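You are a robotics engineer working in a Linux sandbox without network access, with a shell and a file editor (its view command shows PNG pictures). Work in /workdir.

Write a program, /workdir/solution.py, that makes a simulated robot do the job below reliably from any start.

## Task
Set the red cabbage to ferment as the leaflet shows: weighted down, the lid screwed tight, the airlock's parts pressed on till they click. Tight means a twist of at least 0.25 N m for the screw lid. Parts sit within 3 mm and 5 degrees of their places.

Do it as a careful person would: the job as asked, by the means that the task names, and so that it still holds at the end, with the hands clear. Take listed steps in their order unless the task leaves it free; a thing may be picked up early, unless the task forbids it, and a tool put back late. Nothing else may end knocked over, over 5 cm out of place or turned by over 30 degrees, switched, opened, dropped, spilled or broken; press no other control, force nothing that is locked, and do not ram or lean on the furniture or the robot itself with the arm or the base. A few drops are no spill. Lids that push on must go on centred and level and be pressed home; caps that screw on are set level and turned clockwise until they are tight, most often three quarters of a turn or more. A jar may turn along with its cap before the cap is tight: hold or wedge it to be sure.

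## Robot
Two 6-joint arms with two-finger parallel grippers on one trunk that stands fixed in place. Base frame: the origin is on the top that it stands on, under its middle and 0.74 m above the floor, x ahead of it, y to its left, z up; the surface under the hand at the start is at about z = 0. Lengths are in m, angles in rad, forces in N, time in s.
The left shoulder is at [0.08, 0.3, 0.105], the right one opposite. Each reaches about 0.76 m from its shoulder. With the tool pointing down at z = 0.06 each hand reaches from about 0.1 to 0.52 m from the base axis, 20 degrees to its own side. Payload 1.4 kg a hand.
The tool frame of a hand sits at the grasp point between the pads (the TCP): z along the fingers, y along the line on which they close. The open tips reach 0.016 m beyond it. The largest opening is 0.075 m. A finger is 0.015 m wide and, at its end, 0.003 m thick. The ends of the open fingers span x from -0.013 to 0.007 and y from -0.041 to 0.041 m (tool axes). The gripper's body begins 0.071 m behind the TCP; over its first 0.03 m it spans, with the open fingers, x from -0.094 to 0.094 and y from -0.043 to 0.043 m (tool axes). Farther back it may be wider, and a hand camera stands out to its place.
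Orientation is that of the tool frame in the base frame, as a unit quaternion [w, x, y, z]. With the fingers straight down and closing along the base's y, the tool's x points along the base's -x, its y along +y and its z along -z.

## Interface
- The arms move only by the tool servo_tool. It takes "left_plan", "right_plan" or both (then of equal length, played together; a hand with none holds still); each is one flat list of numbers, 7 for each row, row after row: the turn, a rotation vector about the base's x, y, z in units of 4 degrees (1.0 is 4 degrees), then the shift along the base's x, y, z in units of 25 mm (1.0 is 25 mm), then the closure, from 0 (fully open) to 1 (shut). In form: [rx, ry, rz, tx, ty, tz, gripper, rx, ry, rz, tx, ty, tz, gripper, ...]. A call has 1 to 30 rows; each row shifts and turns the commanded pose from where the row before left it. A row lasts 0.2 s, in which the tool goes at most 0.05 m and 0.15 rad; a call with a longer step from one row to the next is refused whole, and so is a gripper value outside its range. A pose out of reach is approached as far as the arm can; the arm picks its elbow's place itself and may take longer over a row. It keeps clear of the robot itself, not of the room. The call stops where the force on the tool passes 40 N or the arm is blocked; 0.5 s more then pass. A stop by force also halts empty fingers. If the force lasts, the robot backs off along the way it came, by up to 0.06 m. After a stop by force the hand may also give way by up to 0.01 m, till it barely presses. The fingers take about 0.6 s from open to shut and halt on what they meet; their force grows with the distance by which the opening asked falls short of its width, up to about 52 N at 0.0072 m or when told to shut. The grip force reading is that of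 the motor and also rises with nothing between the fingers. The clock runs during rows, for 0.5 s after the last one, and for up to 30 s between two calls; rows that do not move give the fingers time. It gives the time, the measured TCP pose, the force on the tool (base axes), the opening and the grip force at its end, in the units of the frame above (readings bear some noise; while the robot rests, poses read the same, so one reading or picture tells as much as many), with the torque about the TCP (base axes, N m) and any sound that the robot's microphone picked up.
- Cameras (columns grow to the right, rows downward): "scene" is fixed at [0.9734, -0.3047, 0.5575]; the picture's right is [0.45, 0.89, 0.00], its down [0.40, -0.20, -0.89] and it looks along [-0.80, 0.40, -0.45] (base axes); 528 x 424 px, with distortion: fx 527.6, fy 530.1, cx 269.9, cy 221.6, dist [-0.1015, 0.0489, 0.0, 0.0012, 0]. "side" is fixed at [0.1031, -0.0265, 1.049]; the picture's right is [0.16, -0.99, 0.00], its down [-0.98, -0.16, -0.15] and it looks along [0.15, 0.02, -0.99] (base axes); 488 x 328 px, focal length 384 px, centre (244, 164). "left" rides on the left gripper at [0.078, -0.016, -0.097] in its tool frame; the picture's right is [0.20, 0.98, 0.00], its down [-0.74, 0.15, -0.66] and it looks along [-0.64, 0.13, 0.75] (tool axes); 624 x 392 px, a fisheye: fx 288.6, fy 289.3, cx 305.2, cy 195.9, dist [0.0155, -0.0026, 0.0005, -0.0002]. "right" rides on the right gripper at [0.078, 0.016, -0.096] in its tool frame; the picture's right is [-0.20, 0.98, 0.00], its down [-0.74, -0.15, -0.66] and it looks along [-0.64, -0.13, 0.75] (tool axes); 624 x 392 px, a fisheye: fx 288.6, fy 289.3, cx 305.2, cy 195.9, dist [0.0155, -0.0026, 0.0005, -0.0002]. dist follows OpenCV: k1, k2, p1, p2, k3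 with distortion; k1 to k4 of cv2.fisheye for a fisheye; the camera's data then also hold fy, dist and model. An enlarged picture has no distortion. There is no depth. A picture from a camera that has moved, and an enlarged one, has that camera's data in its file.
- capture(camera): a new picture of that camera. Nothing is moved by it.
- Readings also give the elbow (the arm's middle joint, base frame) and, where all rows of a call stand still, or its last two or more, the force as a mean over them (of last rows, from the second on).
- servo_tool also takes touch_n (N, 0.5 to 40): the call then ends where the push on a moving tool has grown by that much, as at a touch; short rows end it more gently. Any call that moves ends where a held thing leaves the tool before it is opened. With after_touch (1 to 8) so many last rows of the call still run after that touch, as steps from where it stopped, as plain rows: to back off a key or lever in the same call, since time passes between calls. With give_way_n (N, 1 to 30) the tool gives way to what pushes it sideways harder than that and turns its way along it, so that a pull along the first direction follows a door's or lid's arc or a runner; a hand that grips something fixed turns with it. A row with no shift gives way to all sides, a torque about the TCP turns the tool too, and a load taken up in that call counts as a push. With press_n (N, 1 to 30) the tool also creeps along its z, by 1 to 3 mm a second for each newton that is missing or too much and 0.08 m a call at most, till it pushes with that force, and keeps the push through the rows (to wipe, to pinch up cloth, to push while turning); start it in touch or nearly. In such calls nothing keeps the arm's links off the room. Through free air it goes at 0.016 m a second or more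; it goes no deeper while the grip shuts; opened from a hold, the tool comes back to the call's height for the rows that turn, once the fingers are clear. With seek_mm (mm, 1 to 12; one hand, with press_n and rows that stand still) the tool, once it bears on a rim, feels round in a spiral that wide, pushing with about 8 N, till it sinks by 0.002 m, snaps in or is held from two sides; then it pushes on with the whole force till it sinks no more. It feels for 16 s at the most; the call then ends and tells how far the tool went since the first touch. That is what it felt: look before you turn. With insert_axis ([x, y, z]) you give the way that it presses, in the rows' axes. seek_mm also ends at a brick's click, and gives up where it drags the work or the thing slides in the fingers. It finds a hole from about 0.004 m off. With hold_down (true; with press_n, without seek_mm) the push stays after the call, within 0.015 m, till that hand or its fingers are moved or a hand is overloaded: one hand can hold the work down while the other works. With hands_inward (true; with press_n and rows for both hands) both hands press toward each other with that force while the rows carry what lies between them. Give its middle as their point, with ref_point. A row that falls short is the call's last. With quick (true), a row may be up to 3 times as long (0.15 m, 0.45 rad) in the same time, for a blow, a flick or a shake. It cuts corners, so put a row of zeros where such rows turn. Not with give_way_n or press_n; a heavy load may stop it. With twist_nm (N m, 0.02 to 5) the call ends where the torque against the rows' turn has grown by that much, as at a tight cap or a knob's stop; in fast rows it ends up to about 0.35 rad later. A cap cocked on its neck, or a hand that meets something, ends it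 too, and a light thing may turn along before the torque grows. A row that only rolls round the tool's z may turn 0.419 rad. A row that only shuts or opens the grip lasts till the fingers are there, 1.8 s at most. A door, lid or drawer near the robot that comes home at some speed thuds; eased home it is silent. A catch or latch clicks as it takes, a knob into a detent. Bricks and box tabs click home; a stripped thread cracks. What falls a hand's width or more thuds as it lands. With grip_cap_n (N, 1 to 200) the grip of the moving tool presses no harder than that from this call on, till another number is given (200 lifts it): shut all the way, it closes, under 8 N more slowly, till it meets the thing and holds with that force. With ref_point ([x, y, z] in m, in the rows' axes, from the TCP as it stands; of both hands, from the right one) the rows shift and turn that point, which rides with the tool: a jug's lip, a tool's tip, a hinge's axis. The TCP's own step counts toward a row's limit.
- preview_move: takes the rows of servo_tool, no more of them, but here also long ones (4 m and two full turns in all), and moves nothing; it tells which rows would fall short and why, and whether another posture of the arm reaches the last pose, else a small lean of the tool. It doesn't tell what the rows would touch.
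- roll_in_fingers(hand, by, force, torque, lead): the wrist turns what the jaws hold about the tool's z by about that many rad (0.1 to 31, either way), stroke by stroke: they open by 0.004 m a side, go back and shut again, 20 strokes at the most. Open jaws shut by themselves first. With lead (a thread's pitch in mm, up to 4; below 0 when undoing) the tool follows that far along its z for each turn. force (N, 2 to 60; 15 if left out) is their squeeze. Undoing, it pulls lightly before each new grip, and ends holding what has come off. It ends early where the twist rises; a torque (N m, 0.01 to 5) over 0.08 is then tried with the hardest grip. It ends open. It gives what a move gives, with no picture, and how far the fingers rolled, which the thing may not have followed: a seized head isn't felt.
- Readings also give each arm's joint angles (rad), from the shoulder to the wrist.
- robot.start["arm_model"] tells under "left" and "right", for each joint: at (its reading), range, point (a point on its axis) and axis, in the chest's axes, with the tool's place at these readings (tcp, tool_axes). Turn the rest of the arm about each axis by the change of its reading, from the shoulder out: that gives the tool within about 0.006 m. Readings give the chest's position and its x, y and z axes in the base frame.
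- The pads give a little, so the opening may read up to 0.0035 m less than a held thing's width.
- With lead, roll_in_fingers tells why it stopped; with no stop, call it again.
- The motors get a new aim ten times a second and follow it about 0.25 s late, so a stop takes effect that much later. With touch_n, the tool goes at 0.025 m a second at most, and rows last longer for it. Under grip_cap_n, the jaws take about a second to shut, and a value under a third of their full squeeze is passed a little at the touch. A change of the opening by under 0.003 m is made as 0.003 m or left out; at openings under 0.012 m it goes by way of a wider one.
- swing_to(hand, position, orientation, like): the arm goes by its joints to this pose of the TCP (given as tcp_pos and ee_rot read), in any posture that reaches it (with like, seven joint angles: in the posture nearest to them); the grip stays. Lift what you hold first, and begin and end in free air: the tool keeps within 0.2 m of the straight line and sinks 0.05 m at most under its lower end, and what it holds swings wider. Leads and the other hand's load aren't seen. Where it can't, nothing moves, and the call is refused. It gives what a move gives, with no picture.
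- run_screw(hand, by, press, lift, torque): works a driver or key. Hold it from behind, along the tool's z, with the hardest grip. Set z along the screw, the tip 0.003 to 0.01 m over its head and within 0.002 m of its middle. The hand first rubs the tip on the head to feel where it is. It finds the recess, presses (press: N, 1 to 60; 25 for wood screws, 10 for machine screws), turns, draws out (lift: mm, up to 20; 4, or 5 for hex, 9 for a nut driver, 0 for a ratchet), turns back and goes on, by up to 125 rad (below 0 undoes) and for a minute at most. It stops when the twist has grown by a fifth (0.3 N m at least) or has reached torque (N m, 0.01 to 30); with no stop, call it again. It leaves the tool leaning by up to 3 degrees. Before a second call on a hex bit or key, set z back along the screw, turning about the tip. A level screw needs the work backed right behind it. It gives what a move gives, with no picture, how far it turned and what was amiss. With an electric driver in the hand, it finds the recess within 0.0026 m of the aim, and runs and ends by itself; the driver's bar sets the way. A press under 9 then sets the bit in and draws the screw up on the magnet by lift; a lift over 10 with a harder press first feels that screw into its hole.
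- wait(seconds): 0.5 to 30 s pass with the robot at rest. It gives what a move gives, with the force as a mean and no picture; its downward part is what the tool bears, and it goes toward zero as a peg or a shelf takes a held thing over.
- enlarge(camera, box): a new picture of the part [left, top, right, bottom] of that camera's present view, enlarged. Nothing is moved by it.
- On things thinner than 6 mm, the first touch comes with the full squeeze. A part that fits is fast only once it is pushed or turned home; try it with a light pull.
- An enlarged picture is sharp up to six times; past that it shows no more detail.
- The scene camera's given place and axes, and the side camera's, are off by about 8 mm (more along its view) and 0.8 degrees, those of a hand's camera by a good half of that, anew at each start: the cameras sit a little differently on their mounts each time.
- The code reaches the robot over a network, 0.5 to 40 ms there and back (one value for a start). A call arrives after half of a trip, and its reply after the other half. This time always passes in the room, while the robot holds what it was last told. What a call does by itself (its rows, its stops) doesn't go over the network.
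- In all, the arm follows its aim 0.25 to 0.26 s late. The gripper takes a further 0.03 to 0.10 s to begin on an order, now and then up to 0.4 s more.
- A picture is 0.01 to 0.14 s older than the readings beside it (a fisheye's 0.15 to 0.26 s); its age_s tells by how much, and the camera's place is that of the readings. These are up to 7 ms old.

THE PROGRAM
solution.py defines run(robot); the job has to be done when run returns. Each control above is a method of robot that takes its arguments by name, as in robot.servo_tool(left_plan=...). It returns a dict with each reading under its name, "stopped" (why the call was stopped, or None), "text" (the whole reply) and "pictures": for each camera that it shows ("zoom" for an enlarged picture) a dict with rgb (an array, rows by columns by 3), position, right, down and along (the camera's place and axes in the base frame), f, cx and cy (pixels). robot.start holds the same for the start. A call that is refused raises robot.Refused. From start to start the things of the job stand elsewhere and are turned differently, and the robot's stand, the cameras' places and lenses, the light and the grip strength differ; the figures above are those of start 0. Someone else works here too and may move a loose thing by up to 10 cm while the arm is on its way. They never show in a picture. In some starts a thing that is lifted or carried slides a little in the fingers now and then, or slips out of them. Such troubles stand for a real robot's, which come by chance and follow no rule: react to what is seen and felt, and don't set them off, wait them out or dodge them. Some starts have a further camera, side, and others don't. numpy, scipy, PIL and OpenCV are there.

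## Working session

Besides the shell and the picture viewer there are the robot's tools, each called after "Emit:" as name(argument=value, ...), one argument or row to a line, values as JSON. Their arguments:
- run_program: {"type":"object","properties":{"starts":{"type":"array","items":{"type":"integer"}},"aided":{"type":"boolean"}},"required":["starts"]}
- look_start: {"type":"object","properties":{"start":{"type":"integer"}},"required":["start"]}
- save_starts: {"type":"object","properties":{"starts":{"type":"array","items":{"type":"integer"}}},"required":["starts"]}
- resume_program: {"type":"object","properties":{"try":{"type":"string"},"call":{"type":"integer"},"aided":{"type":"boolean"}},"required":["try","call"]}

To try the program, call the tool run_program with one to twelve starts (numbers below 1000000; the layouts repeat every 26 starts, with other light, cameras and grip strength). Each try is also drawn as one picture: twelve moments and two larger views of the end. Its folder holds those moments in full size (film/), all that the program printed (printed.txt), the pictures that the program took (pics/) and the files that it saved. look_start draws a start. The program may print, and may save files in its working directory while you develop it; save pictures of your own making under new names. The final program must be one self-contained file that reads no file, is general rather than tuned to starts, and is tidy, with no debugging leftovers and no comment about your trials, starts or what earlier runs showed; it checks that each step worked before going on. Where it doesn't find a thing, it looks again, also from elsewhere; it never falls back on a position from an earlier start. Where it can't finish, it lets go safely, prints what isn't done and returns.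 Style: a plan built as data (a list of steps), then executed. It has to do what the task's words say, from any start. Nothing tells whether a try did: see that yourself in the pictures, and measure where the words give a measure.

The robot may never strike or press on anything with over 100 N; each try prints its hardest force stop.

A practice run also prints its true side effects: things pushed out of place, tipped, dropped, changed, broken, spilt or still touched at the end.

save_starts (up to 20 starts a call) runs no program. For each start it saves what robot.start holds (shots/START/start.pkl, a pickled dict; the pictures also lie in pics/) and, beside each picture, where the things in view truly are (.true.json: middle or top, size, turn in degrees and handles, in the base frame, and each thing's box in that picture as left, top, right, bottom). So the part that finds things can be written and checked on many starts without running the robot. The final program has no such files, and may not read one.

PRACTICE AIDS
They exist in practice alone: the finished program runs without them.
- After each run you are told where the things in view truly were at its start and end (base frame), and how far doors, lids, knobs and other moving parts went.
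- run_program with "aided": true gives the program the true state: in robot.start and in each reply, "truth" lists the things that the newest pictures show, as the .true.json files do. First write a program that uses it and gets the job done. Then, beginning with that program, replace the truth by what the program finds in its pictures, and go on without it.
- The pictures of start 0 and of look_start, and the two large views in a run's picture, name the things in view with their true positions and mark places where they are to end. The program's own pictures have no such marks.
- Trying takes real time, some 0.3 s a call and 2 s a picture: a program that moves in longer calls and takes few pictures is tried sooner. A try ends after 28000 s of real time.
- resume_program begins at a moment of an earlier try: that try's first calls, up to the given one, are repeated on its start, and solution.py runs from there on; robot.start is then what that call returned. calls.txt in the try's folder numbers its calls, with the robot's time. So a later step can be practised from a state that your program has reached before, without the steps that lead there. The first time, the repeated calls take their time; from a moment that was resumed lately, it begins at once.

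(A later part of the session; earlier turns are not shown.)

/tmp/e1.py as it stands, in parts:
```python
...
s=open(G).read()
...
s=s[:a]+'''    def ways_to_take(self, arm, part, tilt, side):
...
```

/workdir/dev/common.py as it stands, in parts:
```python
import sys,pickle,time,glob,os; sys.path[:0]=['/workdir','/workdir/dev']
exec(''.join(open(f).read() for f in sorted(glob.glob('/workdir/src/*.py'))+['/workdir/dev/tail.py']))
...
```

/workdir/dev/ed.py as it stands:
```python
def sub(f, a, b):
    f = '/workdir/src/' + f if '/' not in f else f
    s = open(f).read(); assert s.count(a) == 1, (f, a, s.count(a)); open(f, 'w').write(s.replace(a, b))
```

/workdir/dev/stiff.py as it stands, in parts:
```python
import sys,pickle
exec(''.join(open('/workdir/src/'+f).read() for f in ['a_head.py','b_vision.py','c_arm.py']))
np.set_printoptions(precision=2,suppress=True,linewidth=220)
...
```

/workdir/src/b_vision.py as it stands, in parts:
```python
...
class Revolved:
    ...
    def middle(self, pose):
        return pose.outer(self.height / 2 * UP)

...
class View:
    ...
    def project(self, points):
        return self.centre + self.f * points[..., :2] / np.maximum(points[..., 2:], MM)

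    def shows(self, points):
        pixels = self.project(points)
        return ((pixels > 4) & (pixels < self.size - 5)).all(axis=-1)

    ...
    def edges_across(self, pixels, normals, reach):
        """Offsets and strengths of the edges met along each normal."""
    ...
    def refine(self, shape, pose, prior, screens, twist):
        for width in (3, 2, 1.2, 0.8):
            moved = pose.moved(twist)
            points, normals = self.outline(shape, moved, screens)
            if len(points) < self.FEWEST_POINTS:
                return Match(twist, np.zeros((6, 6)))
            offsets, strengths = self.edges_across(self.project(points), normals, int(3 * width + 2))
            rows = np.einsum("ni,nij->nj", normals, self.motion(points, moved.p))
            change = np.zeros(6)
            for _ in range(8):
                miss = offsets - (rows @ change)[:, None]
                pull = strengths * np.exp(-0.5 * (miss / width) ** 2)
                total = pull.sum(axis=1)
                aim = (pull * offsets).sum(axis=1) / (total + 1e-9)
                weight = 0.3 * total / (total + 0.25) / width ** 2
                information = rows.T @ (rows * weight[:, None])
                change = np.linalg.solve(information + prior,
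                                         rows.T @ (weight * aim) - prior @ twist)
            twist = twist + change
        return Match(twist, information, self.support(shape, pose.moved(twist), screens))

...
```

```bash
cd /workdir && cat src/d_world.py
```

```text
# ---------------------------------------------------------------- where things truly are

class Part:
    def __init__(self, name):
        self.name = name
        self.kind = KINDS[name.split()[0]]
        self.shape = Revolved(self.kind)
        self.pose = None      # in the holder's tool frame while held; None until found
        self.holder = None
        self.grasp = None
        self.fallen = False   # it may lie anyhow, also off the board
        self.mirages = []     # places where it only seemed to lie
        self.misses = 0       # searches that did not find it
        self.tried = []       # the tool's axes in earlier attempts to take it
        self.fitted = name == "jar"   # it belongs to the assembly

    def postures(self):
        """The ways in which it may rest, over the origin."""
        if self.kind.rest or not self.fallen:
            yield Pose((BOARD_TOP + self.kind.rest * MM) * UP)
        if not self.fallen:
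            return
        floors = [BOARD_TOP / 2] + [BLOCK_TOP - 6 * MM] * bool(self.kind.rest)
        for floor, lean in product(floors, np.radians(self.kind.leans)):
            count = int(2 * np.pi * np.sin(lean) * self.shape.size / (8 * MM)) + 1
            for turn in np.linspace(0, 2 * np.pi, count, False):
                yield self.shape.resting(rot(turn * UP) @ rot([0, lean, 0]), floor * UP)

    def opening(self, gap=9):
        return min((self.kind.grip_width + 2 * gap) * MM, FULL_OPENING)

    def fills(self, opening):
        """Whether fingers that have shut to this opening hold it. Rubber gives in the grip."""
        return 0.6 * self.kind.grip_width < opening / MM < self.kind.grip_width + 5


class World:
    """A Kalman filter over the arms' errors, the cameras' mounts and the parts' poses."""
    PLAY = spread(1.2 * MM, 1.2 * MM, 0.3 * DEG, 0.3 * DEG)   # what no model of an arm tells
    SLIDE = np.diag([1.5 * MM, 0.5 * MM, 1.5 * MM, 1.5 * DEG, 3 * DEG, 1.5 * DEG]) ** 2
    PUSH = spread(2.5 * MM, 0.2 * MM)
    DROP = spread(MM, 2 * MM, 1.5 * DEG)
    LEAST_SUPPORT = 0.33
    CLEAR_SUPPORT = 0.42
    SIGHT = 0.48   # farther off, the parts are too small to be told apart

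    def __init__(self, arms):
        self.arms = arms
        self.parts = {name: Part(name) for name in ["jar"] + [step.part for step in PLAN]}
        blocks = {name: np.zeros(6) for name in self.parts}
        for arm in arms:
            blocks[arm.name, "errors"] = np.ones(arm.error_modes(arm.joints).shape[1])
            blocks[arm.name, "mount"] = np.diag(spread(4.5 * MM, 5 * MM, 0.4 * DEG, 0.4 * DEG))
            blocks[arm.name, "play"] = np.diag(self.PLAY)
        ends = np.cumsum([len(block) for block in blocks.values()])
        self.at = {key: slice(end - len(blocks[key]), end) for key, end in zip(blocks, ends)}
        self.covariance = np.diag(np.concatenate(list(blocks.values())))
        self.state = np.zeros(ends[-1])
        self.last_joints = {arm.name: arm.joints for arm in arms}
        self.sockets = {}        # places of the block, known from the parts that stood in it
        self.cleared = []        # places on the board that parts have been taken from
        self.strays = []         # places that parts have rolled to
        self.middle = None       # where the jar first stood
        self.stack = {}          # where the assembly's parts last were, while it is missing

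    def partner(self, arm):
        return next(other for other in self.arms if other is not arm)

    def error(self, arm, joints):
        modelled = arm.error_modes(joints) @ self.state[self.at[arm.name, "errors"]]
        return modelled + self.memory(arm, joints) * self.state[self.at[arm.name, "play"]]

    def memory(self, arm, joints):
        """How much of the play that was last seen still holds in another posture."""
        return np.exp(-np.linalg.norm(joints - self.last_joints[arm.name]) / 0.8)

    def tool(self, arm):
        return arm.reading.moved(self.error(arm, arm.joints))

    def camera(self, arm):
        return self.tool(arm) @ arm.mount.moved(self.state[self.at[arm.name, "mount"]], np.zeros(3))

    def reading_for(self, arm, tool):
        """What the motors have to read for the tool to be truly there."""
        reading = tool
        for _ in range(2):
            reading = tool.moved(-self.error(arm, arm.solve(reading)[0]))
        return reading

    def pose(self, part):
        return self.tool(part.holder) @ part.pose if part.holder else part.pose

    def load(self, arm):
        return next((part for part in self.known() if part.holder is arm), None)

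    def known(self):
        return [part for part in self.parts.values() if part.pose is not None]

    def missing(self):
        """The parts to look for. The assembly is recognised by its widest ones."""
        return [part for part in self.parts.values()
                if part.pose is None and (part not in self.stack or part.shape.radius > 50 * MM)]

    def assembly(self):
        return [part for part in self.known() if part.fitted]

    def top_near(self, part):
        """The height of the highest thing at or right beside a part."""
        return max(each.shape.span(each.pose)[1] for each in self.known()
                   if np.linalg.norm((each.pose.p - part.pose.p)[:2]) < 70 * MM)

    def put(self, part, pose, covariance, holder=None, base=None):
        """Starts a part's estimate anew; on a base it shares that base's uncertainty."""
        part.pose, part.holder = pose, holder
        part.fitted = base is not None or part.name == "jar" or part in self.stack
        part.fallen &= holder is None
        own, P = self.at[part.name], self.covariance
        P[own] = P[self.at[base.name]] if base else 0
        P[:, own] = P[:, self.at[base.name]] if base else 0
        P[own, own] += covariance

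    def forget(self, part):
        """A part is no longer where it was. The assembly goes missing as a whole."""
        lost = self.assembly() if part.fitted else [part]
        self.stack.update({each: each.pose for each in lost if each.fitted})
        for each in lost:
            each.pose = each.holder = None

    def lose(self, part):
        """A part has fallen, and may lie anywhere."""
        part.fitted, part.fallen = False, True
        self.forget(part)

    def disbelieve(self, part):
        """A part may only have seemed to lie where it was found."""
        part.mirages.append(part.shape.middle(part.pose))
        self.forget(part)

    def welcome(self, part):
        """Takes in a part that was just found, with all that its place tells."""
        if part in self.stack:
            shift = part.pose.p - self.stack.pop(part).p
            while self.stack:
                rider, pose = self.stack.popitem()
                self.put(rider, pose + shift, spread(0.5 * MM, 0.5 * MM), base=part)
        elif part.name == "jar":
            self.middle = part.pose
        elif part.fallen:
            self.strays = [part.shape.middle(part.pose)]
        elif part.kind.rest:
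            self.sockets[part] = part.pose.p

    def loosen(self, parts, covariance):
        """The parts may have moved together."""
        for a in parts:
            for b in parts:
                self.covariance[self.at[a.name], self.at[b.name]] += covariance

    def unsettle(self, part, scale=1.0):
        """The part may have slid in the fingers, or been pushed where it stands."""
        if part.holder:
            lever = transfer(part.pose.p - PADS)
            self.loosen([part], scale ** 2 * lever @ self.SLIDE @ lever.T)
        else:
            self.loosen(self.assembly() if part.fitted else [part], scale ** 2 * self.PUSH)

    def strain(self, arm):
        """The arm bears on something, and bends in a way that its motors do not read."""
        play = self.at[arm.name, "play"]
        self.covariance[play, play] += 3 * self.PLAY

    def photograph(self, arm, points):
        for each in self.arms:
            kept, play = 0.9 * self.memory(each, each.joints), self.at[each.name, "play"]
            self.state[play] *= kept
            self.covariance[play] *= kept
            self.covariance[:, play] *= kept
            self.covariance[play, play] += (1 - kept ** 2) * self.PLAY
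            self.last_joints[each.name] = each.joints
        return arm.photograph(self.camera(arm).inner(points))

    def tool_rows(self, arm, pivot):
        rows = np.zeros((6, len(self.state)))
        lever = transfer(pivot - arm.reading.p)
        rows[:, self.at[arm.name, "errors"]] = lever @ arm.error_modes(arm.joints)
        rows[:, self.at[arm.name, "play"]] = lever
        return rows

    def screens(self, arm, but):
        """All that may hide a part from the arm's camera, in that camera's frame."""
        things = [(part.shape, self.pose(part)) for part in self.known()
                  if part is not but and not part.kind.sheer]
        things += [(Fingers(each.opening), self.tool(each)) for each in self.arms]
        back = self.camera(arm).inverse()
        return [(shape, back @ pose) for shape, pose in things if back.outer(pose.p)[2] > 0]

    def compare(self, arm, view, part):
        """Fits a part in a view. Gives the match and what ties it to the filter's state."""
        pose, camera, tool = self.pose(part), self.camera(arm), self.tool(arm)
        rows = -self.tool_rows(arm, pose.p)
        rows[:, self.at[arm.name, "mount"]] = -transfer(pose.p - tool.p, tool.R)
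        rows[:, self.at[part.name]] = np.eye(6)
        if part.holder:
            rows += self.tool_rows(part.holder, pose.p)
            rows[:, self.at[part.name]] = transfer(np.zeros(3), self.tool(part.holder).R)
        rows = transfer(np.zeros(3), camera.R.T) @ rows
        seen = camera.inverse() @ pose
        bias = spread(0.2 * MM, 0.2 * MM, *[0.2 * MM / part.shape.size + 0.1 * DEG] * 2)
        bias[:3, :3] += np.outer(seen.p, seen.p) * (0.15 * MM / part.shape.radius) ** 2
        from_middle = transfer(-seen.axis * part.shape.height / 2)
        doubt = rows @ self.covariance @ rows.T + from_middle @ bias @ from_middle.T
        screens = self.screens(arm, part)
        match = view.match(part.shape, seen, doubt, screens)
        if match.support and part.kind.hue and not part.kind.veiled:
            outline = view.outline(part.shape, seen.moved(match.twist), screens)
            match.support *= view.borders_on(*outline, part.kind.hue)
        return match, rows, doubt

    def absorb(self, match, rows, doubt):
        link = self.covariance @ rows.T
        self.state += link @ np.linalg.solve(doubt, match.twist)
        gain = match.information @ np.linalg.inv(np.eye(6) + doubt @ match.information)
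        self.covariance -= link @ ((gain + gain.T) / 2) @ link.T
        for part in self.parts.values():
            if part.pose is not None:
                part.pose = part.pose.moved(self.state[self.at[part.name]])
            self.state[self.at[part.name]] = 0

    def observe(self, arm, view, part, least=LEAST_SUPPORT):
        match, rows, doubt = self.compare(arm, view, part)
        surprise = match.twist @ np.linalg.solve(doubt, match.twist)
        if match.support < least * part.kind.plain or surprise > 20:
            return False
        self.absorb(match, rows, doubt)
        return True

    def in_plain_view(self, arm, view, part):
        seen = self.camera(arm).inverse() @ self.pose(part)
        low = 0 if part.fallen else part.shape.height / 2
        points = surround(seen, part.shape.radius, low, part.shape.height)
        visible = view.shows(points) & (np.linalg.norm(points, axis=1) < self.SIGHT)
        for screen, place in self.screens(arm, part):
            visible &= ~screen.hides(place.inner(points), place.inverse().p)
        return visible.mean() > 0.55

    def observe_fingers(self, arm, view):
        """Learns how the camera sits on its mount from where it sees its own fingers."""
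        seen = self.camera(arm).inverse() @ self.tool(arm)
        rows = np.zeros((6, len(self.state)))
        rows[:, self.at[arm.name, "mount"]] = -transfer(np.zeros(3), seen.R)
        doubt = rows @ self.covariance @ rows.T + spread(0.2 * MM, 0.3 * MM, 0.2 * DEG, 0.2 * DEG)
        match = view.match(Fingers(arm.opening), seen, doubt)
        if match.support > 0.55:
            self.absorb(match, rows, doubt)
            return True
        return False

    def placings(self, arm, view, part, posture):
        """Places in the view where the part may rest in this posture, each with a rough score."""
        tile, pitch = 40 * MM, 2.5 * MM
        back, shape = self.camera(arm).inverse(), part.shape
        fingers = [(Fingers(arm.opening), back @ self.tool(arm))]
        ticks = np.arange(-tile / 2, tile / 2, pitch)
        shifts = np.array([(x, y, 0) for x in ticks for y in ticks])
        moves, inside = (shifts @ back.R.T)[:, None], interior(shape)
        for x, y in product(np.arange(0.06, 0.62, tile), np.arange(-0.44, 0.45, tile)):
            pose = posture + [x, y, 0]
            seen = back @ pose
            if not view.shows(shape.middle(seen)) or np.linalg.norm(shape.middle(seen)) > self.SIGHT:
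                continue
            fit = self.is_free(part, shape.middle(pose) + shifts)
            if part.fallen and shape.span(pose)[0] > BOARD_TOP:
                fit &= self.is_at_block(shape.middle(pose) + shifts)
            if part.kind.hue:
                fit &= view.has_hue(seen.outer(inside) + moves, part.kind.hue).mean(axis=1) > 0.4
            if not fit.any():
                continue
            points, normals = view.outline(shape, seen, fingers)
            if len(points) >= view.FEWEST_POINTS:
                scores = view.rough_support(view.project(points + moves[fit]), normals, 2)
                yield scores.max(), pose + shifts[fit][scores.argmax()]

    def is_free(self, part, places):
        """Whether the part may lie in these places. Beyond the board is the leaflet's drawing."""
        free = places[:, 0] < (self.middle.p[0] + 0.16 + 0.07 * part.misses if self.middle else 1)
        for mirage in part.mirages:
            free &= np.linalg.norm((places - mirage)[:, :2], axis=1) > 15 * MM
        for other in self.known():
            if other is not part and not other.holder:
                apart = sum if other.fitted else min if part.fallen else max
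                gap = np.linalg.norm((places - other.pose.p)[:, :2], axis=1)
                free &= gap > 0.8 * apart((other.shape.radius, part.shape.radius))
        return free

    def is_at_block(self, places):
        return np.any([np.linalg.norm((places - socket)[..., :2], axis=-1) < 40 * MM
                       for socket in self.sockets.values()], axis=0)

    def suppose(self, part, pose, doubt):
        """Puts a missing part somewhere on trial."""
        covariance = spread(doubt, 0.4 * MM)
        if part.fallen:
            lever = transfer(pose.p - part.shape.middle(pose))
            covariance = lever @ spread(7 * MM, 7 * MM, 10 * DEG, 10 * DEG) @ lever.T
        self.put(part, pose, covariance)

    def oddness(self, part):
        """Grows as a part's pose departs from those in which it could come to rest."""
        lean, bottom = angle_between(part.pose.axis, UP) / DEG, part.shape.span(part.pose)[0]
        floor = BLOCK_TOP if self.is_at_block(part.shape.middle(part.pose)) else BOARD_TOP
        afloat = max(0, -bottom - 4 * MM, bottom - floor - 4 * MM)
        return 0.008 * min(abs(lean - each) for each in (0, *part.kind.leans)) + 0.01 * afloat / MM

    def check_ends(self, arm, view, part):
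        """A part may look much the same either way round: keeps the way that fits better."""
        pose, support = part.pose, self.compare(arm, view, part)[0].support
        part.pose = pose @ Pose(part.shape.height * UP, rot([np.pi, 0, 0]))
        if self.compare(arm, view, part)[0].support < support + 0.02:
            part.pose = pose

    def sift(self, arm, view, part, poses):
        """Fits a missing part near each of these poses. Gives the good fits, the best first."""
        fits = []
        for pose in poses:
            self.suppose(part, pose, 3 * MM)
            if not self.in_plain_view(arm, view, part):
                continue
            match, rows, doubt = self.compare(arm, view, part)
            change = self.covariance @ rows.T @ np.linalg.solve(doubt, match.twist)
            part.pose = pose.moved(change[self.at[part.name]])
            score = match.support - (0 if part.fitted else self.oddness(part))
            if (score > 0.4 * part.kind.plain and self.in_plain_view(arm, view, part)
                    and self.is_free(part, part.shape.middle(part.pose)[None])):
                fits.append((score, part.pose))
        part.pose = None
        return best_first(fits)

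    def discover(self, arm, view, part):
        """Looks for a part all over a view. Gives the poses that it may have, the best first."""
        postures = [Pose(self.stack[part].p * UP)] if part in self.stack else part.postures()
        rough = best_first(placing for posture in postures
                           for placing in self.placings(arm, view, part, posture))
        return self.sift(arm, view, part, rough[:14 if part.fallen else 3])


def best_first(scored):
    return [thing for _, thing in sorted(scored, key=lambda item: -item[0])]


def interior(shape):
    """Points that lie well inside a shape's solid."""
    ring = (shape.solid[:, 0].min() + shape.solid[:, 0].max()) / 2
    return np.array([(ring * np.cos(a), ring * np.sin(a), share * shape.solid[:, 1].max())
                     for a in np.arange(8) * np.pi / 4 for share in (0.7, 0.9)])


def surround(pose, radius, low, high):
    """Points around a stretch of a pose's z axis."""
    return pose.outer([(radius * np.cos(a), radius * np.sin(a), z)
                       for a in np.arange(12) * np.pi / 6 for z in (low, high)])
```

```bash
cd /workdir && export OMP_NUM_THREADS=1 && sed -n 440,456p solution.py && python3 - <<'EOF'
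import sys
sys.path.append('/workdir/dev')
from ed import sub
sub('b_vision.py',"""            offsets, strengths = self.edges_across(self.project(points), normals, int(3 * width + 2))
""","""            offsets, strengths = self.edges_across(self.project(points), normals,
                                                   int(3 * width + 2))
""")
sub('d_world.py',"""            if not view.shows(shape.middle(seen)) or np.linalg.norm(shape.middle(seen)) > self.SIGHT:
""","""            middle = shape.middle(seen)
            if not view.shows(middle) or np.linalg.norm(middle) > self.SIGHT:
""")
EOF
./build.sh final && awk 'length>100{print FILENAME": "FNR": "$0}' solution.py; python3 -c "import solution; print([s.part for s in solution.PLAN])"; rm -rf __pycache__; cp solution.py final_032.py; rm -rf src_v6; cp -r src src_v6; md5sum solution.py; tail -5 solution.py
```

```text
                chosen.append(candidate)
        return [root @ modes @ c for c in chosen[:5]]

    def refine(self, shape, pose, prior, screens, twist):
        for width in (3, 2, 1.2, 0.8):
            moved = pose.moved(twist)
            points, normals = self.outline(shape, moved, screens)
            if len(points) < self.FEWEST_POINTS:
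                return Match(twist, np.zeros((6, 6)))
            offsets, strengths = self.edges_across(self.project(points), normals, int(3 * width + 2))
            rows = np.einsum("ni,nij->nj", normals, self.motion(points, moved.p))
            change = np.zeros(6)
            for _ in range(8):
                miss = offsets - (rows @ change)[:, None]
                pull = strengths * np.exp(-0.5 * (miss / width) ** 2)
                total = pull.sum(axis=1)
                aim = (pull * offsets).sum(axis=1) / (total + 1e-9)
['plate', 'weight 1', 'weight 2', 'gasket', 'lid', 'ring', 'bung', 'cup', 'float', 'cap']
ffa7e0a89a2c88838d054ccc9b65b293  solution.py
        print("Not done: " + ", ".join(step.part for step in left) if left else "Done.")


def run(robot):
    Job(robot).work(PLAN)
```

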